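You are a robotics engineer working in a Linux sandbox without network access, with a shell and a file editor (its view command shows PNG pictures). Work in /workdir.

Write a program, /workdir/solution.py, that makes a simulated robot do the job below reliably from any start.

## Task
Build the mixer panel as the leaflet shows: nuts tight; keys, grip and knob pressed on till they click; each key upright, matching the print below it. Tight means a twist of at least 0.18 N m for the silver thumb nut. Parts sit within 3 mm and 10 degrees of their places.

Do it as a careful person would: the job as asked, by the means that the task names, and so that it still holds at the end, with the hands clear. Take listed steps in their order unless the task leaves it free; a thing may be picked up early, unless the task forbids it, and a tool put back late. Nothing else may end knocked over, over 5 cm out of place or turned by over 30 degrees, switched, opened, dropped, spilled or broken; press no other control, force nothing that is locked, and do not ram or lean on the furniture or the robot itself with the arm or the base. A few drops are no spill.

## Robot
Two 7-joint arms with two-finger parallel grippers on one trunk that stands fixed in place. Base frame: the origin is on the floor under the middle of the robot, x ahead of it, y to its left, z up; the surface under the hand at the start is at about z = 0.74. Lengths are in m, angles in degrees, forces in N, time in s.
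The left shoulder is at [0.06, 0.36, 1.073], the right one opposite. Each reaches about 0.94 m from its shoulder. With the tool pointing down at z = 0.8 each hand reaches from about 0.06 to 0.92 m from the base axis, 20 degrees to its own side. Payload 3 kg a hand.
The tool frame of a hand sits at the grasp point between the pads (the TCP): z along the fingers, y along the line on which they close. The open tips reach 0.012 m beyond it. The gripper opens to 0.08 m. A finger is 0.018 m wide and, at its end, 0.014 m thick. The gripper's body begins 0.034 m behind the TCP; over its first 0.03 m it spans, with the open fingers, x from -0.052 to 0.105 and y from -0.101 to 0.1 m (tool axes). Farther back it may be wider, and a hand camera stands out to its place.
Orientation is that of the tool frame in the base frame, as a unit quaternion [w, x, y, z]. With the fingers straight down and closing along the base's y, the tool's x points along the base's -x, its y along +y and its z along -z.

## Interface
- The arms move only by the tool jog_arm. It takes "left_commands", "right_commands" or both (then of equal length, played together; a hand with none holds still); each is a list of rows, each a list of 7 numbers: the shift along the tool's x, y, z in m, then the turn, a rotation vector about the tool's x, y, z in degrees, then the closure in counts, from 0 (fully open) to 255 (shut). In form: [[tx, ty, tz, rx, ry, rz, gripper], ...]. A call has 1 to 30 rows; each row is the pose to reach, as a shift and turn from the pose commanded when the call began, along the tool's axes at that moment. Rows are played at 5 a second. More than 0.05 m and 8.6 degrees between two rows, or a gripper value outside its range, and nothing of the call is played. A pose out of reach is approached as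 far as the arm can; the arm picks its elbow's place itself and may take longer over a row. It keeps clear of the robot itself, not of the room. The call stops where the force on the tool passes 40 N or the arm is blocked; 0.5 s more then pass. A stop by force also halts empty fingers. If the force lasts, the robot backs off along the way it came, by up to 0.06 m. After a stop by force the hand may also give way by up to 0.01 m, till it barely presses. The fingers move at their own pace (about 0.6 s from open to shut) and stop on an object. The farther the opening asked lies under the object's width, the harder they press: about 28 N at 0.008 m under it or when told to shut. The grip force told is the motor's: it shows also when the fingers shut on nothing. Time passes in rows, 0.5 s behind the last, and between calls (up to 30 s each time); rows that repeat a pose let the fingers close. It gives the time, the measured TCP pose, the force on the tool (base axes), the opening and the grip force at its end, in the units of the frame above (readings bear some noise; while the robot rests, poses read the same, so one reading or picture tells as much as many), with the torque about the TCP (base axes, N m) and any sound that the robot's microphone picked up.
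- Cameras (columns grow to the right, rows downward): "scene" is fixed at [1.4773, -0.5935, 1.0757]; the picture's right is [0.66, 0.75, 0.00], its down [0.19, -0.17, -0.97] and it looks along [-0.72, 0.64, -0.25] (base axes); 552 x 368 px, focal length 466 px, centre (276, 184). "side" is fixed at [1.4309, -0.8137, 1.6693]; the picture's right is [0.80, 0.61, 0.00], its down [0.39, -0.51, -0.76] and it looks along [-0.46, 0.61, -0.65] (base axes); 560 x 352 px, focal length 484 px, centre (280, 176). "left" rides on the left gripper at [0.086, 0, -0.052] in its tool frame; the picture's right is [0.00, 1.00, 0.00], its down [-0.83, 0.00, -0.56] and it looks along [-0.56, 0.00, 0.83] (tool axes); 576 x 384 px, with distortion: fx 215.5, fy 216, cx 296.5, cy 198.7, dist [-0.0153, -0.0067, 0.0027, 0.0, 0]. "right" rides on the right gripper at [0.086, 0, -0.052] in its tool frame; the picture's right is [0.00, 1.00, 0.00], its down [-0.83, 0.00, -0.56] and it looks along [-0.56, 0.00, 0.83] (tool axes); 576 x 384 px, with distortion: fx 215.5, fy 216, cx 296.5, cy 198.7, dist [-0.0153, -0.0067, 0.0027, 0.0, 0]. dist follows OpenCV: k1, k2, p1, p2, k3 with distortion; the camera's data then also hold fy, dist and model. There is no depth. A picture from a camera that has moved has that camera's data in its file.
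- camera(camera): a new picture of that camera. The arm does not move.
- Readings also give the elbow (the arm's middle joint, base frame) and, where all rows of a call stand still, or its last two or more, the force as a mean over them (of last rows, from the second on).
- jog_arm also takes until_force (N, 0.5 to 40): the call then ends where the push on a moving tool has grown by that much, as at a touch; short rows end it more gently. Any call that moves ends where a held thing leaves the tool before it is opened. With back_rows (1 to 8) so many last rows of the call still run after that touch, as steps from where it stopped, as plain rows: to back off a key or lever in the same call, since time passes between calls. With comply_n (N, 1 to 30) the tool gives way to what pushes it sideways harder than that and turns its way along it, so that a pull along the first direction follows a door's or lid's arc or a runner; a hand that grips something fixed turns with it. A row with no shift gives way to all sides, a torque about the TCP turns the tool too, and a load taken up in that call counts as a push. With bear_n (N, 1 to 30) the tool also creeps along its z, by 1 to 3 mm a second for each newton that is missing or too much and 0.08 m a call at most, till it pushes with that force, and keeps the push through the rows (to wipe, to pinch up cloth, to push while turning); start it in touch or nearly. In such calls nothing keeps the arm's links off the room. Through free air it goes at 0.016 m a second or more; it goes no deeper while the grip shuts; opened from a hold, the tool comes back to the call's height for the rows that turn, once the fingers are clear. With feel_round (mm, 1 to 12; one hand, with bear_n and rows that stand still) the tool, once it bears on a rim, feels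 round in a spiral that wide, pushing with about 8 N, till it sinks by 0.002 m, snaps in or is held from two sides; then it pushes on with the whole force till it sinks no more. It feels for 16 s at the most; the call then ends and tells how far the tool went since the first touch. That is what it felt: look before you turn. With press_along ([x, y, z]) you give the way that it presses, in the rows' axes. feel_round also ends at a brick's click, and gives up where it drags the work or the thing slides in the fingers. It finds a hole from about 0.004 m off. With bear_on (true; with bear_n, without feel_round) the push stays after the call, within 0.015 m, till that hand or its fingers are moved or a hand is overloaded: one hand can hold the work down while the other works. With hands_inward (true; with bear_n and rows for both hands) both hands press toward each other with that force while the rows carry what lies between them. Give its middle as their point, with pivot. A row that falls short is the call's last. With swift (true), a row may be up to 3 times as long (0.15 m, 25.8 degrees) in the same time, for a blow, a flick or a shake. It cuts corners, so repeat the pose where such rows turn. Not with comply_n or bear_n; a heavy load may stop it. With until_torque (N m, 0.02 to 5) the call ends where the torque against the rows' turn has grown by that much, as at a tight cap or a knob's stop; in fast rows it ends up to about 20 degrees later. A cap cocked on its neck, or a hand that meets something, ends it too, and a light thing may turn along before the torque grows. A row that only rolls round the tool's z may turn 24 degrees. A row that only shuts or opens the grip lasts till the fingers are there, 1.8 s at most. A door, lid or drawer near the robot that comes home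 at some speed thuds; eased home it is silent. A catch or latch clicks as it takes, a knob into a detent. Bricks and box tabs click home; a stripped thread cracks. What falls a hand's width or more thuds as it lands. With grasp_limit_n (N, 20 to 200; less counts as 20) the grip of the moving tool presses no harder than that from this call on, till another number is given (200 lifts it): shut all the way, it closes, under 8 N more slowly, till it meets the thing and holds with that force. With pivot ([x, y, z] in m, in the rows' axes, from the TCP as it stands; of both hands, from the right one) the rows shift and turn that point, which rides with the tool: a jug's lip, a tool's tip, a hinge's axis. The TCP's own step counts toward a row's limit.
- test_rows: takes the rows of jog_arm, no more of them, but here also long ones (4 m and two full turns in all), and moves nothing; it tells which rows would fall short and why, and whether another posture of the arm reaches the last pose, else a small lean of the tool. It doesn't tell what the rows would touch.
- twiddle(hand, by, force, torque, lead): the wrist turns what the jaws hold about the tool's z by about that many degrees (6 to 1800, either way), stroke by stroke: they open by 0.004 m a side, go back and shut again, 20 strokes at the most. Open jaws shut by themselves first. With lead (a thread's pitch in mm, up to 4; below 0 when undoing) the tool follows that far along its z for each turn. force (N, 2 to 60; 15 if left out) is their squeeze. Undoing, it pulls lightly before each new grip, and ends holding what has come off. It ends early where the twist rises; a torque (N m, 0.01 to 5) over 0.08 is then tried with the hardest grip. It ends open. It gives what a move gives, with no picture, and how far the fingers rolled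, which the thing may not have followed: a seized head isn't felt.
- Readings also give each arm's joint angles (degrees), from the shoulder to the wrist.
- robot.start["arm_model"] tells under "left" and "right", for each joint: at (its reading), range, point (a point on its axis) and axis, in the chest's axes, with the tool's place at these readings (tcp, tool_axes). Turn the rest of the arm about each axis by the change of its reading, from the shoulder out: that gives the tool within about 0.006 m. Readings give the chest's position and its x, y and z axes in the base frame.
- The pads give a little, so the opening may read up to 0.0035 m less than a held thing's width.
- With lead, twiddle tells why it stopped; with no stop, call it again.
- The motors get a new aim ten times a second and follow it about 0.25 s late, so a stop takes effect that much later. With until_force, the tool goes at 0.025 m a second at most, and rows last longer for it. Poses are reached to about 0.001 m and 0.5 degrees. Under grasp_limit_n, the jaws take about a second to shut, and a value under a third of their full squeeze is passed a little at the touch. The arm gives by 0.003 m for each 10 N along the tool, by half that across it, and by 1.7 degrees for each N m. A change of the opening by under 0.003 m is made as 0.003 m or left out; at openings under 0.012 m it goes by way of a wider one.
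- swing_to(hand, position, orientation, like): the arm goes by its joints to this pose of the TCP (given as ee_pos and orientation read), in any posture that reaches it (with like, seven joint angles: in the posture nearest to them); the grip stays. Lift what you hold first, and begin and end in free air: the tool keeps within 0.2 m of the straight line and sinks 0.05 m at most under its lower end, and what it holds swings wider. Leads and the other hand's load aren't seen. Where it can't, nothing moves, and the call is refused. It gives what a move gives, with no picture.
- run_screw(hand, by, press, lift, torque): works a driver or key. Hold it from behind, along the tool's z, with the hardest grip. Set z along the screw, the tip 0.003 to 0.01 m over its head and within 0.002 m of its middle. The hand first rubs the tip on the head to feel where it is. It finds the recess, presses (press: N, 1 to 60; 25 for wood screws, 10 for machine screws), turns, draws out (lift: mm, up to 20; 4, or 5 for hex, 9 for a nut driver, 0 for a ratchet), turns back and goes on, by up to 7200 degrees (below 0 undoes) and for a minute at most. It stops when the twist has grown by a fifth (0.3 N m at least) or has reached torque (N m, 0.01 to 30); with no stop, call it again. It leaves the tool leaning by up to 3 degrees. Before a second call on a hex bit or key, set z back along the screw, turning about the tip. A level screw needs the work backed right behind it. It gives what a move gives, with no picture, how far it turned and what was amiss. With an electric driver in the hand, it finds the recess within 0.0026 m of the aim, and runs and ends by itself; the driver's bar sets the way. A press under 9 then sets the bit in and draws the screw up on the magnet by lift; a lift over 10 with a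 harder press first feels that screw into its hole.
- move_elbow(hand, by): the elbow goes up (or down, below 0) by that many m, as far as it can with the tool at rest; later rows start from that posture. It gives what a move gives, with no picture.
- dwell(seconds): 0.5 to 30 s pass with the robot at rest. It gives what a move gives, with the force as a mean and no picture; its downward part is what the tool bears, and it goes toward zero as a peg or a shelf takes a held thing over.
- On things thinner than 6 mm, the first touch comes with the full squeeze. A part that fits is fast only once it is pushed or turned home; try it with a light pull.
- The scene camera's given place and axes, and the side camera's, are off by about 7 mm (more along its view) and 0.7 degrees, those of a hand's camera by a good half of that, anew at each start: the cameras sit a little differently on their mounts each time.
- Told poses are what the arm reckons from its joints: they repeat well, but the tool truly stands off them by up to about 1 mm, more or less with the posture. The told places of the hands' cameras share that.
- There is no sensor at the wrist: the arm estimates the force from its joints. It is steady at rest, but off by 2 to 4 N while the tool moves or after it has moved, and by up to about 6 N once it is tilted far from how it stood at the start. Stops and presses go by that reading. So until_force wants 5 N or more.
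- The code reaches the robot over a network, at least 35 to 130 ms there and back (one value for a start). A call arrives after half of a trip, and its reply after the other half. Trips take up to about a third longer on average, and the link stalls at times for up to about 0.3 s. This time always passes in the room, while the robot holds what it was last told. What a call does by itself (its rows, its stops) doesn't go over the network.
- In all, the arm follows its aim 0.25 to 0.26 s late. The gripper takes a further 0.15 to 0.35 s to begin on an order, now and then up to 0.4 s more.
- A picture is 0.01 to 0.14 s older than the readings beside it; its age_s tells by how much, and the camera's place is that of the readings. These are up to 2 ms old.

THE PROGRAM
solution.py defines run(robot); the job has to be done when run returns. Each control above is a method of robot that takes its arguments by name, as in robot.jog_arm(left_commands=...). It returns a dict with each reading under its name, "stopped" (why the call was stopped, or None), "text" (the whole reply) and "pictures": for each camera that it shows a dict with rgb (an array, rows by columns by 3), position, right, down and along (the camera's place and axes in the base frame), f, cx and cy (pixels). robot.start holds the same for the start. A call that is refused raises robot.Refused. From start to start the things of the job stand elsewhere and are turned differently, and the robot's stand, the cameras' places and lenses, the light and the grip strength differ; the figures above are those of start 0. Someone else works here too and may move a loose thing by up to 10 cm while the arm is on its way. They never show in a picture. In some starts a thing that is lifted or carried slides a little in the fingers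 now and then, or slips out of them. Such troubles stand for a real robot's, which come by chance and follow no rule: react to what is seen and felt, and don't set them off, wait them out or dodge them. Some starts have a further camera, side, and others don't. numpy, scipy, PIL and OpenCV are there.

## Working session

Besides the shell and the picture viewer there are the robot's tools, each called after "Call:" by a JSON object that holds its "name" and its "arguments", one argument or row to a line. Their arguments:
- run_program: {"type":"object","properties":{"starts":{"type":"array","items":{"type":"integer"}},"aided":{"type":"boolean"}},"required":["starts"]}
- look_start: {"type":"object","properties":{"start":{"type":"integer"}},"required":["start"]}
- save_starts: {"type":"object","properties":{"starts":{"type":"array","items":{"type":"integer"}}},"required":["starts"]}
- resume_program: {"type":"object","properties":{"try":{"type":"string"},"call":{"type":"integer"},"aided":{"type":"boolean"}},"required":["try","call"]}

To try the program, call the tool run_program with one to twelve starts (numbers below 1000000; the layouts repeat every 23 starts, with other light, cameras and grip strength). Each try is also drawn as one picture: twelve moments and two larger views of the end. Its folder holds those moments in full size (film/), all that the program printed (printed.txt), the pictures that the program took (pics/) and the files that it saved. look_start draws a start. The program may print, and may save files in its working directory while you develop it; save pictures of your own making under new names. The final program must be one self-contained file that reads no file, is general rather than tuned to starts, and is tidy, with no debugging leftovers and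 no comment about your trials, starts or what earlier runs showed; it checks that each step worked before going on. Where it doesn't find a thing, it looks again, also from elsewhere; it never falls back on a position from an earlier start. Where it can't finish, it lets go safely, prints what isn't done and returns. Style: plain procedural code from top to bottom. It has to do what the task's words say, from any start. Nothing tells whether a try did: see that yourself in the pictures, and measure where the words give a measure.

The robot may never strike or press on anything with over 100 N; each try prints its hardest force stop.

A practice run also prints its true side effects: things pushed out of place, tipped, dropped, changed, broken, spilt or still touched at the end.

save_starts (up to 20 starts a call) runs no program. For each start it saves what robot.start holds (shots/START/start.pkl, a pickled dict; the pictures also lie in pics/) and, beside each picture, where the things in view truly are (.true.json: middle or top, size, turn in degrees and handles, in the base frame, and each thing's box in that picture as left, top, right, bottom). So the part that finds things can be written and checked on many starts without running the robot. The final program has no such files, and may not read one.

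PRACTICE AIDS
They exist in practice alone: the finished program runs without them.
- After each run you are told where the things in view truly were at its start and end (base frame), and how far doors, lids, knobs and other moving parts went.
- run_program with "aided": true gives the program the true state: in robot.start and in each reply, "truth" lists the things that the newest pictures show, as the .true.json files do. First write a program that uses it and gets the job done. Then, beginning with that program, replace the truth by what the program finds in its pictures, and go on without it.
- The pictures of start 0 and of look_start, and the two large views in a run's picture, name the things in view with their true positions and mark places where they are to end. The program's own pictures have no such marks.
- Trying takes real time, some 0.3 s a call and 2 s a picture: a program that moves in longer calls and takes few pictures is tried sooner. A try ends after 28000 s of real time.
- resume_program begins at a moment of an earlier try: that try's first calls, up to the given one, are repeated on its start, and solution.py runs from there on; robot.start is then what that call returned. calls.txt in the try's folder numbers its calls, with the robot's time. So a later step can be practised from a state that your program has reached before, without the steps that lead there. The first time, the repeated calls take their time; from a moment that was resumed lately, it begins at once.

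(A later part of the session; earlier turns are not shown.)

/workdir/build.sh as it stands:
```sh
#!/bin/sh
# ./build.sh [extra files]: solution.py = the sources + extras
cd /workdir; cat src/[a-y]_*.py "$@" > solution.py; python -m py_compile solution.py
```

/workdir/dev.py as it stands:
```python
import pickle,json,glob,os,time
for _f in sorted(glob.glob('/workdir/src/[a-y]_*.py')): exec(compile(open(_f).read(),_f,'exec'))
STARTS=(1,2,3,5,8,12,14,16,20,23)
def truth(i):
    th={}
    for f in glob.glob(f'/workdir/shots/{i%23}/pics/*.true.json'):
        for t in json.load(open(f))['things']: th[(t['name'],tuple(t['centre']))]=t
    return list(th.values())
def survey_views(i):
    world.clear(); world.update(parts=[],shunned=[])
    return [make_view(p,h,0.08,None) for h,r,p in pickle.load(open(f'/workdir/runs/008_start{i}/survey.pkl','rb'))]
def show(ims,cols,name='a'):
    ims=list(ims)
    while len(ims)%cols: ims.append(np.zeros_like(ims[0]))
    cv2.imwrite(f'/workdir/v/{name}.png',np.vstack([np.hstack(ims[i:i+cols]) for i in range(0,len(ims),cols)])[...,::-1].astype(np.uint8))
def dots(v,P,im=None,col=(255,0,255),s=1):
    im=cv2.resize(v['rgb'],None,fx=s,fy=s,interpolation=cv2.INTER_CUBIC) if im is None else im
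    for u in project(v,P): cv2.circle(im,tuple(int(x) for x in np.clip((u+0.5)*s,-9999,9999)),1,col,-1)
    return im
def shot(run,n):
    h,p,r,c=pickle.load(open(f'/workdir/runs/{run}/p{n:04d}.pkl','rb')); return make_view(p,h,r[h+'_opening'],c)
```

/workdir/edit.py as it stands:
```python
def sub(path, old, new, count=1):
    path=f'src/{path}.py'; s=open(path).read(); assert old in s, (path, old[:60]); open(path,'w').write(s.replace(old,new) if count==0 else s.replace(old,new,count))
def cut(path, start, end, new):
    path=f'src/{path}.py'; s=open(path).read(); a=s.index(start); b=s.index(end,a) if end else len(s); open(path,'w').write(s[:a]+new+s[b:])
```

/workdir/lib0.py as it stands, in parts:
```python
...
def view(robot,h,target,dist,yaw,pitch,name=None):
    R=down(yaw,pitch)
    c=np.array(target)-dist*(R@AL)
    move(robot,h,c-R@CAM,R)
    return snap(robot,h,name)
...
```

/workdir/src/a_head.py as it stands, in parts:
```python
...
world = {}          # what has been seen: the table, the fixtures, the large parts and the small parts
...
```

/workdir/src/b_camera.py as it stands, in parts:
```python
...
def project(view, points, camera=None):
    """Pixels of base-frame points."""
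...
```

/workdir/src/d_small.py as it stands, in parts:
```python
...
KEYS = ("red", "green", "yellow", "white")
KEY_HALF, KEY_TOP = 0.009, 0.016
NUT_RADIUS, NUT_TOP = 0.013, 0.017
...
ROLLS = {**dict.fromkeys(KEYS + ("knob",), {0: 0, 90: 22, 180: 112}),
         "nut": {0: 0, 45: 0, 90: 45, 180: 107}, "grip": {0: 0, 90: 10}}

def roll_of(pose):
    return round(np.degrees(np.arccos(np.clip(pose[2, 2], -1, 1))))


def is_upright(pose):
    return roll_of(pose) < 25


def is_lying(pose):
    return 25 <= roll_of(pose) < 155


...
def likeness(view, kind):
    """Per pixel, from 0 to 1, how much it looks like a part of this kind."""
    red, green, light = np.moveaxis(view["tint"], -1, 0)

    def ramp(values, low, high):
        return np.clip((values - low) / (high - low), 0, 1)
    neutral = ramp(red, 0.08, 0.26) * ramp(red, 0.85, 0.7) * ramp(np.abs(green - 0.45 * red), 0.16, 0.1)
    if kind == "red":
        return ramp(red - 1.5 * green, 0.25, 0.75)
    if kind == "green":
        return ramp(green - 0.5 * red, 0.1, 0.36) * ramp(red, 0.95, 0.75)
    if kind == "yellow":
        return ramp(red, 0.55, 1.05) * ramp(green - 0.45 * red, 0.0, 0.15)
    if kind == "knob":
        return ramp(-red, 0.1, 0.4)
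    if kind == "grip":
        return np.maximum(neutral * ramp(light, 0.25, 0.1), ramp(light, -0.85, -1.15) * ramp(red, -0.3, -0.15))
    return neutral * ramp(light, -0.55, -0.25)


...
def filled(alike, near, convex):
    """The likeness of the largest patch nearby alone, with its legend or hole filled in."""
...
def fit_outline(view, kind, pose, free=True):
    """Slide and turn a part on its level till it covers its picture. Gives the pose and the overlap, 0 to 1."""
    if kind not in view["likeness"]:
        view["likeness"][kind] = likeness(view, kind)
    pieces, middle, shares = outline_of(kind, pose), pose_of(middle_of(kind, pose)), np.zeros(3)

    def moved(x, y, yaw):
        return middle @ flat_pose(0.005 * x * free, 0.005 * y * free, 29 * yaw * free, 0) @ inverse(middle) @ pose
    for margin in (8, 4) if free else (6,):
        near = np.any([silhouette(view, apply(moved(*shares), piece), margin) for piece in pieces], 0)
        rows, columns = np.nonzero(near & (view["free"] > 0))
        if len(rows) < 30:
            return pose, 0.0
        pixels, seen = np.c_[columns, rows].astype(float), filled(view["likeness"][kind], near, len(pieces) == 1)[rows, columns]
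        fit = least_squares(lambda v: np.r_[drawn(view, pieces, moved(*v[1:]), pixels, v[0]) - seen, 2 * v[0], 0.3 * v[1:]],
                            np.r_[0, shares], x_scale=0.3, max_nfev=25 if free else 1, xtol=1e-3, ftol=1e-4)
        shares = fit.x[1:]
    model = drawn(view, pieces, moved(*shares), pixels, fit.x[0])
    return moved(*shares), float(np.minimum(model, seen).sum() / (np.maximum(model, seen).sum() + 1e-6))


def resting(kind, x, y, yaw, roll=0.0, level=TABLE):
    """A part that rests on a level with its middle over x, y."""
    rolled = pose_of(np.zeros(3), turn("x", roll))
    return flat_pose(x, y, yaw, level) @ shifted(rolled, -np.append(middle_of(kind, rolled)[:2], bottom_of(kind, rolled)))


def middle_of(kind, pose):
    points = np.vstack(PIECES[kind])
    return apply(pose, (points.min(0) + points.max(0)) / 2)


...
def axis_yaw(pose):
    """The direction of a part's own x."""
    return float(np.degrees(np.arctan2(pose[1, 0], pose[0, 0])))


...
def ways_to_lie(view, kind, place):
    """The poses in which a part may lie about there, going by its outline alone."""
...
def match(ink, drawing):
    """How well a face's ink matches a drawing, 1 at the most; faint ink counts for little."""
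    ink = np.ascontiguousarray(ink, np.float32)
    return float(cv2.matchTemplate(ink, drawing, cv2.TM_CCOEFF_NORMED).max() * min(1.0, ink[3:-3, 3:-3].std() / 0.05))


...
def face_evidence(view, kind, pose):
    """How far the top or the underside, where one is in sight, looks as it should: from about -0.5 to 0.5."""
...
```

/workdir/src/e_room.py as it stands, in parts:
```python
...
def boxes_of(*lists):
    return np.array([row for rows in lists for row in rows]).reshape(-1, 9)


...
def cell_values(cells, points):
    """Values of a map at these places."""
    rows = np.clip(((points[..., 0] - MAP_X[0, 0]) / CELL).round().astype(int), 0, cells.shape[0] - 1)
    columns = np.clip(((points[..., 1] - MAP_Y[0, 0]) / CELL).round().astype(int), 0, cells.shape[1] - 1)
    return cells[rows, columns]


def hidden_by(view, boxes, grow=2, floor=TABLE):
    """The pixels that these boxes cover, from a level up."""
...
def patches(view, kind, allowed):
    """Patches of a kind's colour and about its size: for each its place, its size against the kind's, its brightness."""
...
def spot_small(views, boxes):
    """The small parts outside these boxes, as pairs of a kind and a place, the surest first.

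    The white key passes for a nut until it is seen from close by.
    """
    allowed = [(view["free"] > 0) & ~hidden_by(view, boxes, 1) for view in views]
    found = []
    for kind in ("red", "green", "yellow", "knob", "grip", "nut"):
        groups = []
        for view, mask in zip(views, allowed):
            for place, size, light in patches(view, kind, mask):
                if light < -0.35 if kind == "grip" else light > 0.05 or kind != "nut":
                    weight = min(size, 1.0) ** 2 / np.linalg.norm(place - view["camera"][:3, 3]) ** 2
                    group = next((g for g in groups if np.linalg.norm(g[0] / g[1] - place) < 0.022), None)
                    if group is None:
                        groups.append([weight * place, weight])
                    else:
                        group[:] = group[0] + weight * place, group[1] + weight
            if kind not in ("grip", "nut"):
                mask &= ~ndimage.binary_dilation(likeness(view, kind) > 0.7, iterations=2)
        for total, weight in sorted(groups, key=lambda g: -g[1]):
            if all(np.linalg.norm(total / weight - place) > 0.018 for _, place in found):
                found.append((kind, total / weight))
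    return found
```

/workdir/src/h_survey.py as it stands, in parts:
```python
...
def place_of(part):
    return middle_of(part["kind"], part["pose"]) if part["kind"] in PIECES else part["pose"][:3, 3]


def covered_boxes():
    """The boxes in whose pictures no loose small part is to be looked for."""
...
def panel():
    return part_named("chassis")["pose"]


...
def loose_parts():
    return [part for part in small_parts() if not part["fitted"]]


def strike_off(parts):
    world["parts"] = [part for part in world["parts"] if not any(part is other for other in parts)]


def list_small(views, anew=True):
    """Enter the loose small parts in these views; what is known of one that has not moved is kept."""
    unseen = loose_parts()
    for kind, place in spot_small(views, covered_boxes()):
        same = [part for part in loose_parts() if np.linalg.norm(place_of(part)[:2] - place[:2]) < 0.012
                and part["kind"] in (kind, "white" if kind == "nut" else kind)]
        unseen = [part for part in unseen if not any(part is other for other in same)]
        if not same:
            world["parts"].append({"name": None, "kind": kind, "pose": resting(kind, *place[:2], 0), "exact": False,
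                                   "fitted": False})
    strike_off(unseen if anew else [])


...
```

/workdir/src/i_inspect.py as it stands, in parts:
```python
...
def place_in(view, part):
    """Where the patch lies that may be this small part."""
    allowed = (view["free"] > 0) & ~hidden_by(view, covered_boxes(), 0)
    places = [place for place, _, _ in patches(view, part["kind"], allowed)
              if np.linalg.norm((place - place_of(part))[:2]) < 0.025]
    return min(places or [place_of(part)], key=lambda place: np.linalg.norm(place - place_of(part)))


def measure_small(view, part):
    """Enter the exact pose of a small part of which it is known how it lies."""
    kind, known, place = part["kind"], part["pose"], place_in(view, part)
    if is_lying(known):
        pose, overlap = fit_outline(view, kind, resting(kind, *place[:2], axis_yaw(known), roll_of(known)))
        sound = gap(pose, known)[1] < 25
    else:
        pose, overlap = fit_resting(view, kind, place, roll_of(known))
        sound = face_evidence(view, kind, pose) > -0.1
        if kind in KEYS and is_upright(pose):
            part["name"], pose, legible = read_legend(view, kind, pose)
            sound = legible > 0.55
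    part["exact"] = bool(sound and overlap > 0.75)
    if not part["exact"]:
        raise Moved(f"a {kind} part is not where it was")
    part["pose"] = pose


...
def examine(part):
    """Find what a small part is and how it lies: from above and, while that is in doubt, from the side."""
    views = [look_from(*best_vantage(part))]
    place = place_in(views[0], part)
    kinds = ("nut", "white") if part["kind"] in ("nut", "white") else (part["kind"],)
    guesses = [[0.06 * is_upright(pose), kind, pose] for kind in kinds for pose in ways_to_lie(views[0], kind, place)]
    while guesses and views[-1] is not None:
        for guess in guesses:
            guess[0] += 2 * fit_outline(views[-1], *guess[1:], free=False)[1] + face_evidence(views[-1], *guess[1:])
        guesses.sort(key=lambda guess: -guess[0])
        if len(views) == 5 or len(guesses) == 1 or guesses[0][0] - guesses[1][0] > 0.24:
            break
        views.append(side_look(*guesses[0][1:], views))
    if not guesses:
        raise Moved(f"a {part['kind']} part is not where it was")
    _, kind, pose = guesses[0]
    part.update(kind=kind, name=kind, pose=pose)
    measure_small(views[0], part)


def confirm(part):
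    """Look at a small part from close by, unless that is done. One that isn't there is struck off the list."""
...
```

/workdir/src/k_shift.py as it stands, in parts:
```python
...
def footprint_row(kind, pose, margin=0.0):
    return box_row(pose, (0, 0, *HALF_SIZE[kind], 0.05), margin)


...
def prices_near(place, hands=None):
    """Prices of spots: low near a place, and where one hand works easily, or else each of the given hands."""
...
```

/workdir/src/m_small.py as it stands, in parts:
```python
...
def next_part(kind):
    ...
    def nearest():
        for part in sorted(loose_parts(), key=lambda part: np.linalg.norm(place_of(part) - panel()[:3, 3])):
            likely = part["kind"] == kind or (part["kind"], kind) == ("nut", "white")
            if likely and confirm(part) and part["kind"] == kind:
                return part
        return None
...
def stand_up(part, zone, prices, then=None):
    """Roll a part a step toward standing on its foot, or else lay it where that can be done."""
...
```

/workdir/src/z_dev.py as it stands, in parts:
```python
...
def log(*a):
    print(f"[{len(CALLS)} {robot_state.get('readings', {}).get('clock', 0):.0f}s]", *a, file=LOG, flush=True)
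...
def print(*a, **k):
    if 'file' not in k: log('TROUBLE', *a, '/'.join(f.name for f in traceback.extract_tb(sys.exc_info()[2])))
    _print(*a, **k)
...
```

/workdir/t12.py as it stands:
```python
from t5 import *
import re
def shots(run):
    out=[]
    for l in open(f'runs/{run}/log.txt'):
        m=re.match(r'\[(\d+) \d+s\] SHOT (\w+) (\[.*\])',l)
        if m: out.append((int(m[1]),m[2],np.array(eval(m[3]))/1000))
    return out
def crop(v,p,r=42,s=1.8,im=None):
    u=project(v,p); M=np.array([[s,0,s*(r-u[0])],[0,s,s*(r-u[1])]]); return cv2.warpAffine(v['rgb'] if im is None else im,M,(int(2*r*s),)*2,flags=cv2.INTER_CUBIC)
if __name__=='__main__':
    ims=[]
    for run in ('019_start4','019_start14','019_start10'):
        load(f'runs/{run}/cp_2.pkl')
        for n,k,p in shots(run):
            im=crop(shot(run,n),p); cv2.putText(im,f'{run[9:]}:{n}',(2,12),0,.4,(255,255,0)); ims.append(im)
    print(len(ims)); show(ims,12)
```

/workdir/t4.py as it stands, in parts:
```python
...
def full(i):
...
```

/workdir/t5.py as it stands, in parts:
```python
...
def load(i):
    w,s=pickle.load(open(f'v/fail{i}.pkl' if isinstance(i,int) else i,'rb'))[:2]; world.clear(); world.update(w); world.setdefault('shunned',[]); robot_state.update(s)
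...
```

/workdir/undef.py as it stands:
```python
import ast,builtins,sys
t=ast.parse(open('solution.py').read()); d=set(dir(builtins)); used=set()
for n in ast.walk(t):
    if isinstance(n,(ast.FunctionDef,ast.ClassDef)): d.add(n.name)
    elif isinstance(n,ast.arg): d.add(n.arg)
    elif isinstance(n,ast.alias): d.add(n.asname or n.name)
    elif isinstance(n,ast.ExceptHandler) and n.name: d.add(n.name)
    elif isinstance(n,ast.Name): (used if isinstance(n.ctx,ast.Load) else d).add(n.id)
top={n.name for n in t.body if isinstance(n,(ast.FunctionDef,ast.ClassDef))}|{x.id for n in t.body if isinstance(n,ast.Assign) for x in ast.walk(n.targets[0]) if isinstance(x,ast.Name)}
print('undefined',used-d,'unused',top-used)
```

View /workdir/v/a.png

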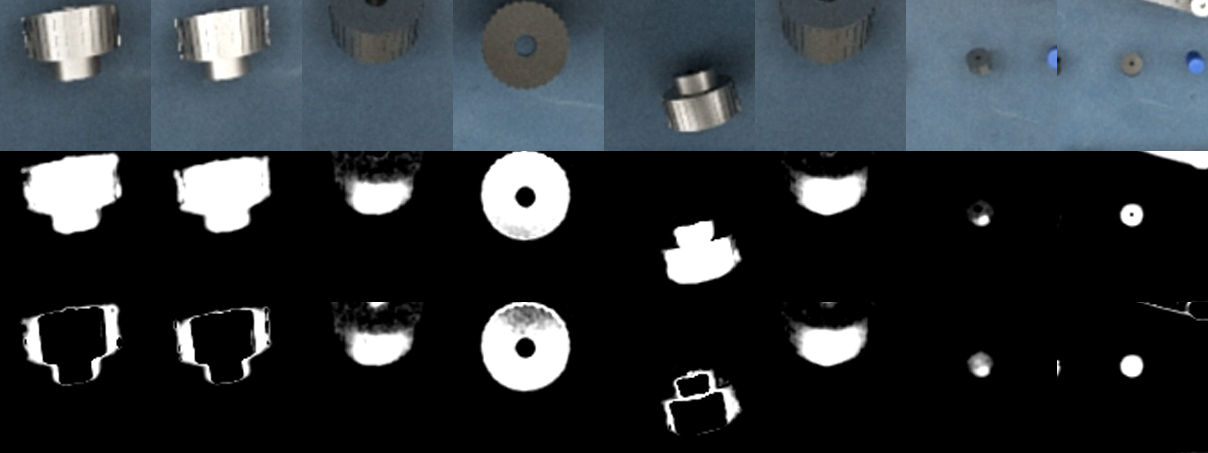

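```bash
cd /workdir && cat > t23.py <<'E'
from t5 import *
from t12 import crop
load('runs/021_start19/cp_5.pkl')
ims=[]
S=[(208,.724,-.319),(210,.724,-.319),(213,.724,-.319),(217,.724,-.319),(219,.724,-.319)]
V=[shot('021_start19',n) for n,_,_ in S]
for f in (lambda v:v['rgb'],lambda v:np.clip(.3+v['tint'][...,0]*1.5,0,1),lambda v:np.clip(.7+v['tint'][...,2]*.7,0,1)):
  for v,(n,x,y) in zip(V,S):
    im=f(v); im=im if im.ndim==3 else np.dstack([(im*255).astype(np.uint8)]*3)
    ims.append(crop(v,np.array([x,y,.753]),55,2,im=im))
show(ims,5)
v=V[0]; u=project(v,np.array([.724,-.319,.753])).round().astype(int)
np.set_printoptions(linewidth=200)
for c in (0,2): print((v['tint'][u[1]-36:u[1]+37:6,u[0]-36:u[0]+37:6,c]*100).round().astype(int))
E
python3 t23.py; grep -n "def make_view" -A28 src/b_camera.py
```

```text
[[ 0 -2  0 -2 -1 -3  0 -1  1  0 -1  1  0]
 [-3 -2  1  0  8  6  8  8  6  1  2  1 -1]
 [-2 -1  3  9  9  9  6  6  6  7  1 -1  1]
 [ 0 -1 11  9  8 13 29  8  6  8  8  1  1]
 [ 0  0 10 11  7 10 24  8  8  8  9  1  1]
 [-1  0 10  8  9  7  8  6  6 11  9  1  2]
 [-2  0 10 12 13  9 12  9 12 11  1  0  0]
 [ 0  2  5 13 25 35 33 33 30 19 -1 -3 -2]
 [-2 -1 -2 11 29 40 39 37 27 14  0 -3 -1]
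 [-1 -1 -1 -3 24 42 41 33 10 -3 -3 -2 -1]
 [ 0  0 -3 -2 -3 -3 -2 -4 -5 -3 -3 -3 -2]
 [-3 -2  0 -3 -2 -2 -1  0 -4 -1 -3  1  0]
 [-2  0 -3 -1 -3 -1 -2 -3 -1 -2 -1  2  3]]
[[  5   4   2   0  -5   0   1  -3   1  -2   4   5   4]
 [  4  -2  -5 -13 -25 -26 -18 -21 -21  -9  -5   2   2]
 [ -2  -9 -15 -22 -21 -22 -18 -17 -21 -22 -10  -5   1]
 [ -5  -9 -26 -20 -20 -65 -67 -22 -16 -19 -16 -12   0]
 [ -9 -15 -18 -17 -13 -51 -88 -18 -15 -15 -18 -10  -6]
 [-10 -17 -22 -18 -15 -14 -10 -11 -11 -15 -21 -11  -6]
 [ -9 -14 -37 -16 -14 -14 -14 -14 -15 -26 -18 -10  -6]
 [ -7 -12 -37 -20   1   6  -4  -6  -2 -20 -11 -10  -5]
 [ -1  -6  -8 -26  -2   4  -2  -1  -8 -16  -7  -5  -1]
 [  2  -3  -5  -8  -4   2  -6  -5  -7  -5  -1  -1   2]
 [  0   4   3   2  -1  -3   2  -1  -1   0   2   4   3]
 [  0   4   8   5   1   2   0   2   1   7   5   7   4]
 [ -1   2   0   1   1  -1   0   1  -1   1   3   5   4]]
78:def make_view(picture, hand, opening, correction, told_mount=NOMINAL_MOUNT):
79-    """A picture with its camera. The correction is that camera's true place in its told one, or None."""
80-    told = told_camera(picture)
81-    view = {"hand": hand, "picture": picture, "rgb": picture["rgb"], "told": told, "tool": told @ inverse(told_mount),
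82-            "camera": told if correction is None else nudged(told, correction), "calibrated": correction is not None,
83-            "focal": np.array([picture["f"], picture.get("fy", picture["f"])], float),
84-            "centre": np.array([picture["cx"], picture["cy"]], float),
85-            "dist": np.array(picture.get("dist", np.zeros(5)), float),
86-            "smooth": cv2.GaussianBlur(picture["rgb"].astype(np.float32), (0, 0), 0.7), "likeness": {}}
87-    view["free"] = (~hand_mask(view, opening)).astype(np.float32)
88-    view["tint"] = tint_against_table(view)
89-    return view
90-
91-
92-def tint_against_table(view):
93-    """Per pixel, in logarithms and against the table nearby: red over blue, green over blue, and brightness."""
94-    logs = np.log(view["smooth"] + 8)
95-    tint = np.stack([logs[..., 0] - logs[..., 2], logs[..., 1] - logs[..., 2], logs.mean(-1)], -1)
96-    small, free = tint[::4, ::4], view["free"][::4, ::4] > 0
97-    bluish = free & (small[..., 0] < -0.1) & (small[..., 0] > -0.75) & (small[..., 1] < 0.02) \
98-        & (small[..., 1] > 0.6 * small[..., 0] - 0.03)
99-    known = world.setdefault("table tint", {})
100-    if view["hand"] not in known:
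101-        known[view["hand"]] = np.median(small[bluish if bluish.any() else free], 0)
102-    usual = known[view["hand"]].copy()
103-    top = free & (np.abs(small[..., 0] - usual[0]) < 0.16) & (np.abs(small[..., 1] - usual[1]) < 0.08)
104-    if top.sum() > 200:
105-        usual = np.median(small[top], 0)
106-    top &= np.abs(small[..., 2] - usual[2]) < 0.6
```

View /workdir/v/a.png

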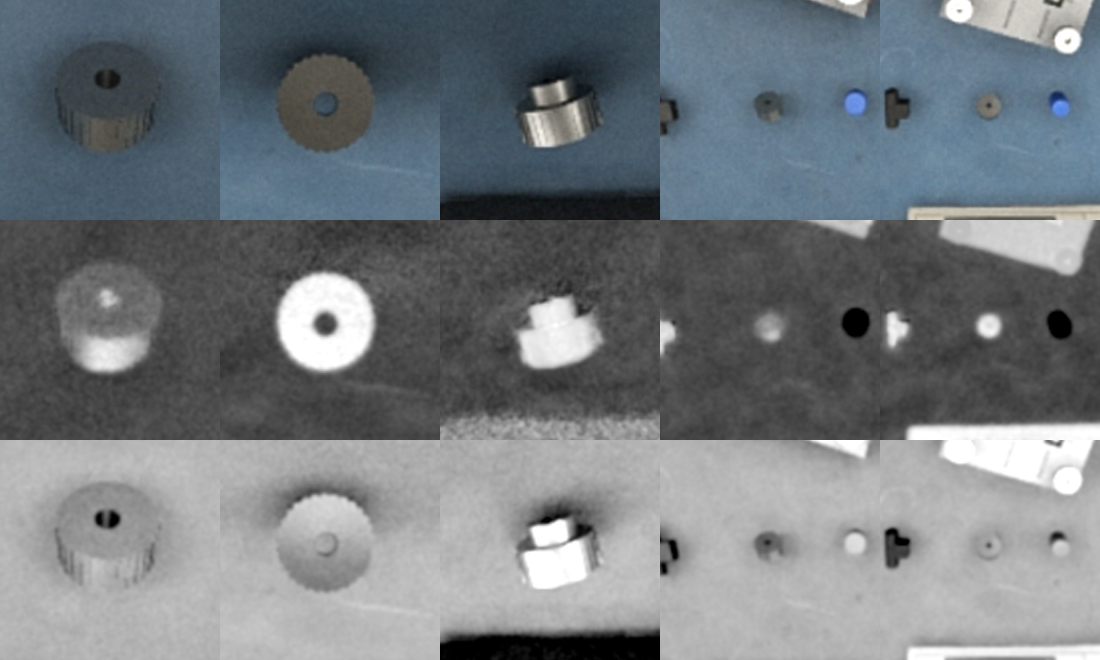

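```bash
cd /workdir; python3 - <<'E'
from edit import *
sub('d_small','''    """Per pixel, from 0 to 1, how much it looks like a part of this kind."""''','''    """Per pixel, from 0 to 1, how much it looks like a part of this kind. A lying nut may mirror the table."""''')
sub('d_small','''    neutral = ramp(red, 0.08, 0.26) * ramp(red, 0.85, 0.7) * ramp(np.abs(green - 0.45 * red), 0.16, 0.1)
''','''    pale = ramp(red, 0.85, 0.7) * ramp(np.abs(green - 0.45 * red), 0.16, 0.1)
    neutral = ramp(red, 0.08, 0.26) * pale
    if kind == "lying nut":
        return ramp(cv2.GaussianBlur(red.clip(-0.1, 0.1), (0, 0), 1.5), 0.025, 0.07) * pale
''')
sub('d_small','''    if kind not in view["likeness"]:
        view["likeness"][kind] = likeness(view, kind)
''','''    looks = "lying nut" if kind == "nut" and is_lying(pose) else kind
    if looks not in view["likeness"]:
        view["likeness"][looks] = likeness(view, looks)
''')
sub('d_small','filled(view["likeness"][kind], near','filled(view["likeness"][looks], near')
sub('d_small','"nut": {0: 0, 45: 0, 90: 45, 180: 107}','"nut": {0: 0, 45: 0, 90: 22, 180: 107}')
E
cat > t24.py <<'E'
from t5 import *
import re,glob,time
def ex(views,kind,place,kinds):
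    part=dict(kind=kind,pose=resting(kind,*place[:2],0)); place=place_in(views[0],part)
    G=[[0.06*is_upright(p),k,p] for k in kinds for p in ways_to_lie(views[0],k,place)]
    out=[]
    for v in views:
        for g in G: g[0]+=2*fit_outline(v,*g[1:],free=False)[1]+face_evidence(v,*g[1:])
        G.sort(key=lambda g:-g[0]); out.append([(g[1],roll_of(g[2]),round(g[0],2)) for g in G[:3]])
    return out, G and (middle_of(*G[0][1:]).round(3), round(axis_yaw(G[0][2])))
K=('nut','white','grip')
load('runs/021_start19/cp_5.pkl'); V={n:shot('021_start19',n) for n in (184,208,210,213)}
for o in ((208,210,213),(210,213,208),(213,208,210)): print(ex([V[n] for n in o],'nut',np.array([.728,-.321]),K))
print(ex([V[184]],'nut',np.array([.77,-.323]),K))
for run in ('021_start0','021_start13','021_start8','021_start19'):
    load(f'runs/{run}/cp_2.pkl'); cam=None
    for l in open(f'runs/{run}/log.txt'):
        m=re.match(r'\[(\d+) \d+s\] camera \w+ g/examine',l)
        if m: cam=int(m[1])
        m=re.match(r"\[(\d+) \d+s\] >> examine \('(nut|white|grip)', (\d+), '(\[.*\])",l)
        if m and int(m[1])<700:
            t=time.time(); print(run,cam,m[1],m[2],m[3],ex([shot(run,cam)],m[2],np.array(eval(m[4]))/1e3,K)[0],round(time.time()-t,1))
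E
python3 t24.py; cat v/m1.txt v/m2.txt | cut -c1-260
```

```text
([[('nut', 45, np.float64(2.35)), ('nut', 90, 1.46), ('nut', 45, np.float64(1.45))], [('nut', 45, np.float64(3.86)), ('nut', 90, np.float64(2.87)), ('nut', 45, np.float64(2.75))], [('nut', 45, np.float64(5.41)), ('nut', 90, np.float64(4.13)), ('nut', 45, np.float64(4.0))]], (array([ 0.724, -0.32 ,  0.751]), -92))
([[('nut', 45, np.float64(1.54)), ('white', 90, np.float64(1.46)), ('nut', 90, np.float64(1.44))], [('nut', 45, np.float64(3.22)), ('nut', 90, np.float64(2.68)), ('nut', 45, np.float64(2.61))], [('nut', 45, np.float64(5.27)), ('nut', 90, np.float64(4.16)), ('nut', 45, np.float64(4.16))]], (array([ 0.722, -0.321,  0.751]), -92))
([[('nut', 45, 1.68), ('white', 0, np.float64(1.62)), ('white', 180, np.float64(1.45))], [('nut', 45, np.float64(3.71)), ('nut', 90, np.float64(2.9)), ('nut', 45, np.float64(2.81))], [('nut', 45, np.float64(5.26)), ('nut', 90, np.float64(4.48)), ('nut', 45, np.float64(4.11))]], (array([ 0.721, -0.32 ,  0.751]), -91))
([[('nut', 90, 1.66), ('white', 90, 1.48), ('white', 90, 1.48)]], (array([ 0.761, -0.321,  0.753]), -103))
021_start0 92 95 nut 0 [[('nut', 0, np.float64(2.42)), ('nut', 180, np.float64(2.18)), ('white', 180, np.float64(1.75))]] 14.3
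021_start0 110 110 grip 90 [[('grip', 90, 1.86), ('white', 0, np.float64(1.79)), ('white', 90, 1.6)]] 17.2
021_start0 163 163 white 0 [[('white', 0, np.float64(2.23)), ('white', 90, 1.68), ('white', 90, 1.68)]] 17.9
021_start0 273 273 nut 0 [[('nut', 0, np.float64(2.47)), ('nut', 180, np.float64(2.23)), ('white', 180, np.float64(1.78))]] 16.6
021_start0 343 345 nut 0 [[('nut', 0, np.float64(2.41)), ('nut', 180, np.float64(2.17)), ('white', 180, np.float64(1.73))]] 16.0
021_start0 371 371 nut 0 [[('nut', 0, np.float64(2.46)), ('nut', 180, np.float64(2.22)), ('white', 180, np.float64(1.77))]] 16.8
021_start13 66 66 grip 90 [[('grip', 90, 1.84), ('white', 0, np.float64(1.55)), ('white', 90, 1.37)]] 13.0
021_start13 82 85 nut 0 [[('nut', 0, np.float64(2.37)), ('nut', 180, np.float64(2.14)), ('white', 180, np.float64(1.73))]] 14.9
021_start13 132 134 nut 0 [[('nut', 0, np.float64(2.33)), ('nut', 180, np.float64(2.09)), ('white', 180, np.float64(1.65))]] 13.4
021_start13 149 151 nut 0 [[('nut', 0, np.float64(2.27)), ('nut', 180, np.float64(2.04)), ('white', 180, np.float64(1.7))]] 16.3
021_start13 296 296 nut 0 [[('nut', 0, np.float64(2.35)), ('nut', 180, np.float64(2.1)), ('white', 180, np.float64(1.72))]] 15.7
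021_start13 483 483 white 0 [[('white', 0, np.float64(2.22)), ('white', 180, np.float64(1.68)), ('white', 90, 1.66)]] 17.0
021_start8 138 140 nut 0 [[('nut', 0, np.float64(2.33)), ('nut', 180, np.float64(2.1)), ('white', 180, np.float64(1.66))]] 12.9
021_start8 169 171 nut 0 [[('nut', 0, np.float64(2.35)), ('nut', 180, np.float64(2.11)), ('white', 180, np.float64(1.72))]] 15.3
021_start8 195 195 white 0 [[('white', 0, np.float64(2.25)), ('white', 90, 1.75), ('white', 90, 1.75)]] 12.3
021_start8 197 199 nut 0 [[('nut', 0, np.float64(2.36)), ('nut', 180, np.float64(2.13)), ('white', 180, np.float64(1.78))]] 13.2
021_start8 225 227 nut 0 [[('nut', 0, np.float64(2.36)), ('nut', 180, np.float64(2.13)), ('white', 180, np.float64(1.75))]] 16.6
021_start8 566 566 grip 90 [[('grip', 90, 1.85), ('white', 0, np.float64(1.58)), ('grip', 0, 1.52)]] 17.4
021_start8 592 592 grip 0 [[('grip', 0, 1.82), ('nut', 90, 1.31), ('nut', 90, 1.29)]] 13.8
021_start19 99 101 nut 0 [[('nut', 0, np.float64(2.35)), ('nut', 180, np.float64(2.12)), ('white', 180, np.float64(1.66))]] 12.5
021_start19 129 131 nut 0 [[('nut', 0, np.float64(2.33)), ('nut', 180, np.float64(2.11)), ('white', 180, np.float64(1.72))]] 14.9
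021_start19 157 159 nut 0 [[('nut', 0, np.float64(2.33)), ('nut', 180, np.float64(2.11)), ('white', 180, np.float64(1.71))]] 14.0
021_start19 184 184 nut 90 [[('nut', 90, 1.66), ('white', 90, 1.48), ('white', 90, 1.48)]] 17.3
021_start19 186 186 grip 90 [[('grip', 90, 1.78), ('nut', 45, np.float64(1.31)), ('nut', 90, 1.11)]] 13.3
021_start19 208 213 nut 90 [[('nut', 45, np.float64(2.35)), ('nut', 90, 1.46), ('nut', 45, np.float64(1.45))]] 15.4
021_start19 227 227 nut 0 [[('nut', 0, np.float64(2.39)), ('nut', 180, np.float64(2.05)), ('white', 180, np.float64(1.98))]] 12.5
021_start19 255 255 white 0 [[('white', 0, np.float64(2.3)), ('white', 90, 1.79), ('white', 90, 1.79)]] 13.9
10 [0.69 0.19] 93 calls 327 takes 26 37s boa2/5 red2/6 [no hand can bring the red 1 to its place;no hand can bring the red 1 to its place] red2/2 gre2/1 yel2/2 gri3/3
19 [ 0.49 -0.26] 164 calls 274 takes 22 26s cha0/1 red2/2 red2/4 [no hand can bring the red 3 to its place] whi2/2 gri2/3
0 [0.7  0.35] 122 calls 377 takes 30 46s cha3/14 boa2/6 red2/2 red2/2 gre2/2 gre2/2 gre2/2 yel2/2 kno2/2 gri2/2
1 [0.64 0.06] 58 calls 344 takes 28 61s cha4/10 red2/3 gre2/4 yel2/5 whi2/4 gri3/11
2 [0.69 0.02] -98 calls 389 takes 29 59s cha6/16 red2/3 red2/3 gre2/3 gre2/2 gri2/4
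3 [ 0.7  -0.29] -124 calls 377 takes 30 67s cha6/21 pla3/9 nut2/3 kno2/2 gri3/8
4 [ 0.51 -0.23] 177 calls 285 takes 23 35s cha0/1 red2/2 red2/3 gre2/2 gre2/2 gri2/4
5 [0.69 0.11] -88 calls 401 takes 30 69s cha6/30 red2/3 red2/3 red2/3 gre3/4 gri2/4
6 [0.66 0.03] 113 calls 313 takes 24 77s cha1/8 nut2/10 red2/4 gre2/21 [no hand can bring the green 3 to its place] whi2/4 gri2/5
7 [0.67 0.01] 84 calls 316 takes 25 60s cha0/1 gre2/3 gre2/4 gre2/3 yel2/3 whi2/3 gri3/17
11 [0.65 0.  ] -120 calls 330 takes 26 36s cha3/6 red2/2 red2/3 gre2/2 yel2/6 gri2/2
12 [ 0.75 -0.28] 96 calls 516 takes 43 84s cha4/15 boa3/7 pla3/9 nut7/18 [a small part can't be moved out of the way] nut2/2 nut2/2 red2/2 red2/2 red2/3 gre2/1 yel2/1 whi2/6 kno2/1 gri3/9
13 [0.67 0.17] -136 calls 341 takes 27 83s cha4/13 red2/4 red2/4 gre2/31 [no hand can bring the green 1 to its place;no hand can bring the green 1 to its place] yel2/3 gri2/4
14 [ 0.55 -0.14] 162 calls 277 takes 22 44s cha0/1 gre2/3 whi2/4 gri3/8
15 [ 0.72 -0.07] 97 calls 390 takes 32 62s cha7/14 boa3/5 red2/8 gre2/3 gre2/2 gri3/8
16 [0.72 0.38] -78 calls 449 takes 35 108s cha3/28 boa4/11 red2/3 red2/3 red2/2 gre2/3 gre2/2 gre2/2 gre2/3 yel2/3 whi2/3 gri3/30
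17 [ 0.7  -0.01] 100 calls 344 takes 27 64s cha2/8 red2/13 gre2/3 gre2/3 yel2/4 whi2/4 gri3/6
```

```bash
cd /workdir && cat > t25.py <<'E'
from t5 import *
import re,glob
for run in sorted(glob.glob('runs/021_start*')):
    run=run[5:]; L=open(f'runs/{run}/log.txt').read().splitlines(); cams=[]; cp='1'; n=0
    for l in L:
        m=re.match(r'\[(\d+) \d+s\] camera \w+ \S*overview',l)
        if m: cams.append(int(m[1]))
        if ' DONE ' in l: n+=1
        if '>> search' in l and len(cams)>4 and (n<=1 or n in (2,6,7,9)):
            load(f'runs/{run}/cp_{max(1,n)}.pkl'); V=[shot(run,c) for c in cams[-4:]]; B=covered_boxes()
            base=spot_small(V,B); extra=[]
            for v in V:
                for p,s,li in patches(v,'nut',(v['free']>0)&~hidden_by(v,B,1)):
                    if li<=.05 and all(np.linalg.norm(p-q)>.018 for _,q in base): extra.append((p[:2].round(2).tolist(),round(s,2),round(li,2)))
            print(run,n,cams[-1],len(base),extra[:6])
E
python3 t25.py 2>&1 | cut -c1-250 | head -40
```

```text
021_start0 0 46 16 [([0.93, 0.73], np.float64(0.6), -0.24)]
021_start0 1 87 16 [([0.93, 0.73], np.float64(0.59), -0.26)]
021_start10 0 46 16 []
021_start10 2 115 18 [([0.63, -0.13], np.float64(0.32), -0.23), ([0.63, -0.22], np.float64(0.27), 0.02), ([0.62, -0.18], np.float64(0.33), -0.07), ([0.63, -0.14], np.float64(0.48), -0.21), ([0.63, -0.22], np.float64(0.33), -0.07), ([0.88, -0.47], np.
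021_start13 0 47 16 [([0.99, 0.73], np.float64(0.68), -0.34), ([0.87, -0.52], np.float64(0.39), -0.33)]
021_start13 1 99 16 [([0.87, 0.72], np.float64(0.31), -0.27), ([0.87, -0.52], np.float64(0.43), -0.32), ([0.21, -0.24], np.float64(0.52), -0.33)]
021_start13 1 117 16 [([0.87, -0.52], np.float64(0.38), -0.33)]
021_start15 0 47 16 [([0.94, -0.66], np.float64(0.58), -0.27)]
021_start15 9 503 11 [([0.94, -0.66], np.float64(0.64), -0.27), ([0.94, 0.59], np.float64(0.9), -0.34)]
021_start19 0 45 16 [([0.25, 0.06], np.float64(0.52), -0.35), ([0.75, -0.83], np.float64(1.1), -0.29)]
021_start19 6 181 14 [([0.25, 0.06], np.float64(0.62), -0.35), ([0.75, -0.83], np.float64(1.23), -0.29)]
021_start19 6 224 14 [([0.75, -0.83], np.float64(1.11), -0.28)]
021_start19 7 264 13 [([0.75, -0.83], np.float64(1.1), -0.28)]
021_start19 7 341 13 [([0.75, -0.83], np.float64(1.12), -0.29)]
021_start19 7 423 12 [([0.72, -0.32], np.float64(0.51), -0.19), ([0.73, -0.32], np.float64(0.29), -0.21), ([0.75, -0.83], np.float64(1.12), -0.27), ([0.72, -0.32], np.float64(0.98), -0.23)]
021_start19 7 432 12 [([0.73, -0.32], np.float64(0.27), -0.22), ([0.75, -0.83], np.float64(1.09), -0.28), ([0.72, -0.32], np.float64(0.97), -0.18), ([0.72, -0.32], np.float64(0.55), -0.21)]
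021_start19 7 517 12 [([0.72, -0.32], np.float64(0.6), -0.2), ([0.73, -0.32], np.float64(0.32), -0.19), ([0.75, -0.83], np.float64(1.18), -0.29), ([0.72, -0.32], np.float64(0.98), -0.13)]
021_start19 7 604 12 [([0.72, -0.32], np.float64(0.56), -0.19), ([0.73, -0.32], np.float64(0.31), -0.23), ([0.25, -0.45], np.float64(0.26), -0.34), ([0.75, -0.83], np.float64(1.06), -0.28), ([0.72, -0.32], np.float64(0.96), -0.1)]
021_start19 7 613 13 [([0.75, -0.83], np.float64(1.1), -0.28)]
021_start4 0 48 16 [([0.75, -0.83], np.float64(0.92), -0.26)]
021_start6 0 45 16 [([0.89, 0.63], np.float64(0.52), -0.33), ([0.21, 0.23], np.float64(0.83), -0.2), ([0.89, -0.61], np.float64(0.35), -0.31)]
021_start6 6 226 14 [([0.88, -0.61], np.float64(0.38), -0.34), ([0.88, 0.63], np.float64(0.65), -0.32), ([0.21, 0.26], np.float64(1.27), -0.23)]
021_start6 6 240 14 [([0.88, 0.63], np.float64(0.59), -0.32), ([0.21, 0.23], np.float64(0.75), -0.23), ([0.89, -0.61], np.float64(0.43), -0.32)]
021_start8 0 45 16 [([0.21, -0.15], np.float64(0.68), -0.25), ([0.72, -0.78], np.float64(1.06), -0.31)]
021_start8 2 70 18 [([0.21, -0.15], np.float64(0.33), -0.28), ([0.36, 0.22], np.float64(0.93), -0.09), ([0.41, 0.23], np.float64(0.23), -0.02), ([0.44, 0.23], np.float64(0.29), 0.02), ([0.5, 0.23], np.float64(0.27), -0.02), ([0.36, 0.23], np.float64(
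021_start8 9 291 11 [([0.21, -0.15], np.float64(0.41), -0.27), ([0.69, -0.78], np.float64(0.25), -0.33), ([0.73, -0.78], np.float64(0.66), -0.3)]
```

```bash
cd /workdir && python3 - <<'E'
from edit import *
sub('e_room','''                if light < -0.35 if kind == "grip" else light > 0.05 or kind != "nut":
''','''                dim = light < 0.05 and (size < 0.45 or cell_values(world["inland"], place) < 0.04)
                if light < -0.35 if kind == "grip" else kind != "nut" or not dim:
''')
sub('e_room','The white key passes for a nut until it is seen from close by.','Until they are seen from close by, the white key passes for a nut, and a tilted nut may pass for the grip.')
cut('h_survey','''        same = [part for part in loose_parts()''','''        if not same:''','''        same = [part for part in loose_parts() if np.linalg.norm(place_of(part)[:2] - place[:2]) < 0.012
                and (part["kind"] == kind or part["exact"] and part["kind"] in LOOKALIKES.get(kind, ()))]
        known = max(same, key=lambda part: part["exact"], default=None)
        unseen = [part for part in unseen if part is not known]
''')
sub('d_small','''KEY_HALF, KEY_TOP''','''LOOKALIKES = {"nut": ("nut", "white"), "white": ("nut", "white"), "grip": ("grip", "nut")}
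KEY_HALF, KEY_TOP''')
sub('i_inspect','''    kinds = ("nut", "white") if part["kind"] in ("nut", "white") else (part["kind"],)
    guesses = [[0.06 * is_upright(pose), kind, pose] for kind in kinds for pose in ways_to_lie(views[0], kind, place)]''','''    guesses = [[0.06 * is_upright(pose), kind, pose] for kind in LOOKALIKES.get(part["kind"], (part["kind"],))
               for pose in ways_to_lie(views[0], kind, place)]''')
sub('i_inspect','''    measure_small(views[0], part)
''','''    measure_small(views[0], part)
    strike_off([other for other in loose_parts() if other is not part and np.linalg.norm(place_of(other) - place_of(part)) < 0.013])
''')
sub('m_small','''        for part in sorted(loose_parts(), key=lambda part: np.linalg.norm(place_of(part) - panel()[:3, 3])):
            likely = part["kind"] == kind or (part["kind"], kind) == ("nut", "white")
            if likely and confirm(part) and part["kind"] == kind:''','''        for part in sorted(loose_parts(), key=lambda part: (part["kind"] != kind, np.linalg.norm(place_of(part) - panel()[:3, 3]))):
            if kind in LOOKALIKES.get(part["kind"], (part["kind"],)) and confirm(part) and part["kind"] == kind:''')
E
grep -n "^KEY_HALF\|LOOKALIKES" src/d_small.py; cat v/m1.txt v/m2.txt | cut -c1-260 | grep "^[89] \|^18\|^2[0-2]"
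```

```text
7:LOOKALIKES = {"nut": ("nut", "white"), "white": ("nut", "white"), "grip": ("grip", "nut")}
8:KEY_HALF, KEY_TOP = 0.009, 0.016
8 [ 0.41 -0.14] -28 calls 268 takes 21 33s cha0/1 red2/2 red2/4 gri2/4
18 [0.71 0.02] -99 calls 374 takes 30 69s cha5/10 nut2/11 red2/3 red2/3 gre2/3 gre2/3 gri3/14
```

```bash
cd /workdir && python3 - <<'E'
from edit import *
sub('i_inspect','''    try:
        if not part["exact"]:
            examine(part)
''','''    if not any(part is other for other in world["parts"]):
        return False
    try:
        if not part["exact"]:
            examine(part)
''')
E
sleep 100; cat v/m1.txt v/m2.txt | cut -c1-260 | grep "^[9] \|^2[0-2]\|rror"; cat > t26.py <<'E'
import t4
from t4 import *
m=full(0); w=pickle.load(open('runs/021_start0/cp_end.pkl','rb'))[0]; world.clear(); world.update(w); world.update({'shunned':[],'fixture margin':.005,'margins':{}})
N.update(i=0,takes=0)
for p in loose_parts(): p['exact']=True; p['name']=p['name'] or p['kind']
p=loose_parts()[0]; zone=boxes_of([footprint_row("chassis", panel(), 0.012)])
for k in range(3):
    t=time.time(); print(stand_up(p,zone,prices_near(place_of(p))),place_of(p).round(3),roll_of(p['pose']),p['exact'],round(time.time()-t))
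    if not p['exact'] and k: break
E
python3 t26.py; ./build.sh src/z_dev.py && python3 undef.py
```

```text
9 [0.71 0.04] -101 calls 422 takes 33 44s cha7/12 nut2/3 red2/2 red2/2 gre2/2 gre2/2 gre2/2 gri3/6
20 [0.71 0.1 ] -100 calls 387 takes 29 58s cha5/9 pla2/5 red2/3 gre2/2 gre2/17 [no hand can bring the green 2 to its place] gre2/2 gri2/2
21 [ 0.69 -0.03] -84 calls 375 takes 30 35s cha0/2 nut2/3 nut2/2 red2/2 red2/2 red2/2 gre3/3 yel2/2 whi2/2 kno2/2 gri3/4
22 [0.67 0.06] 103 calls 355 takes 28 37s cha2/4 nut3/8 nut2/3 red2/2 gre2/2 gre2/2 yel2/1 gri2/2
True [ 0.665 -0.335  0.749] 90 False 2
True [ 0.665 -0.335  0.749] 90 True 1
True [ 0.665 -0.335  0.748] 0 False 1
undefined set() unused {'dump'}
```

```bash
cd /workdir && cp -r src bak/src_0412
```

```text
(no output)
```

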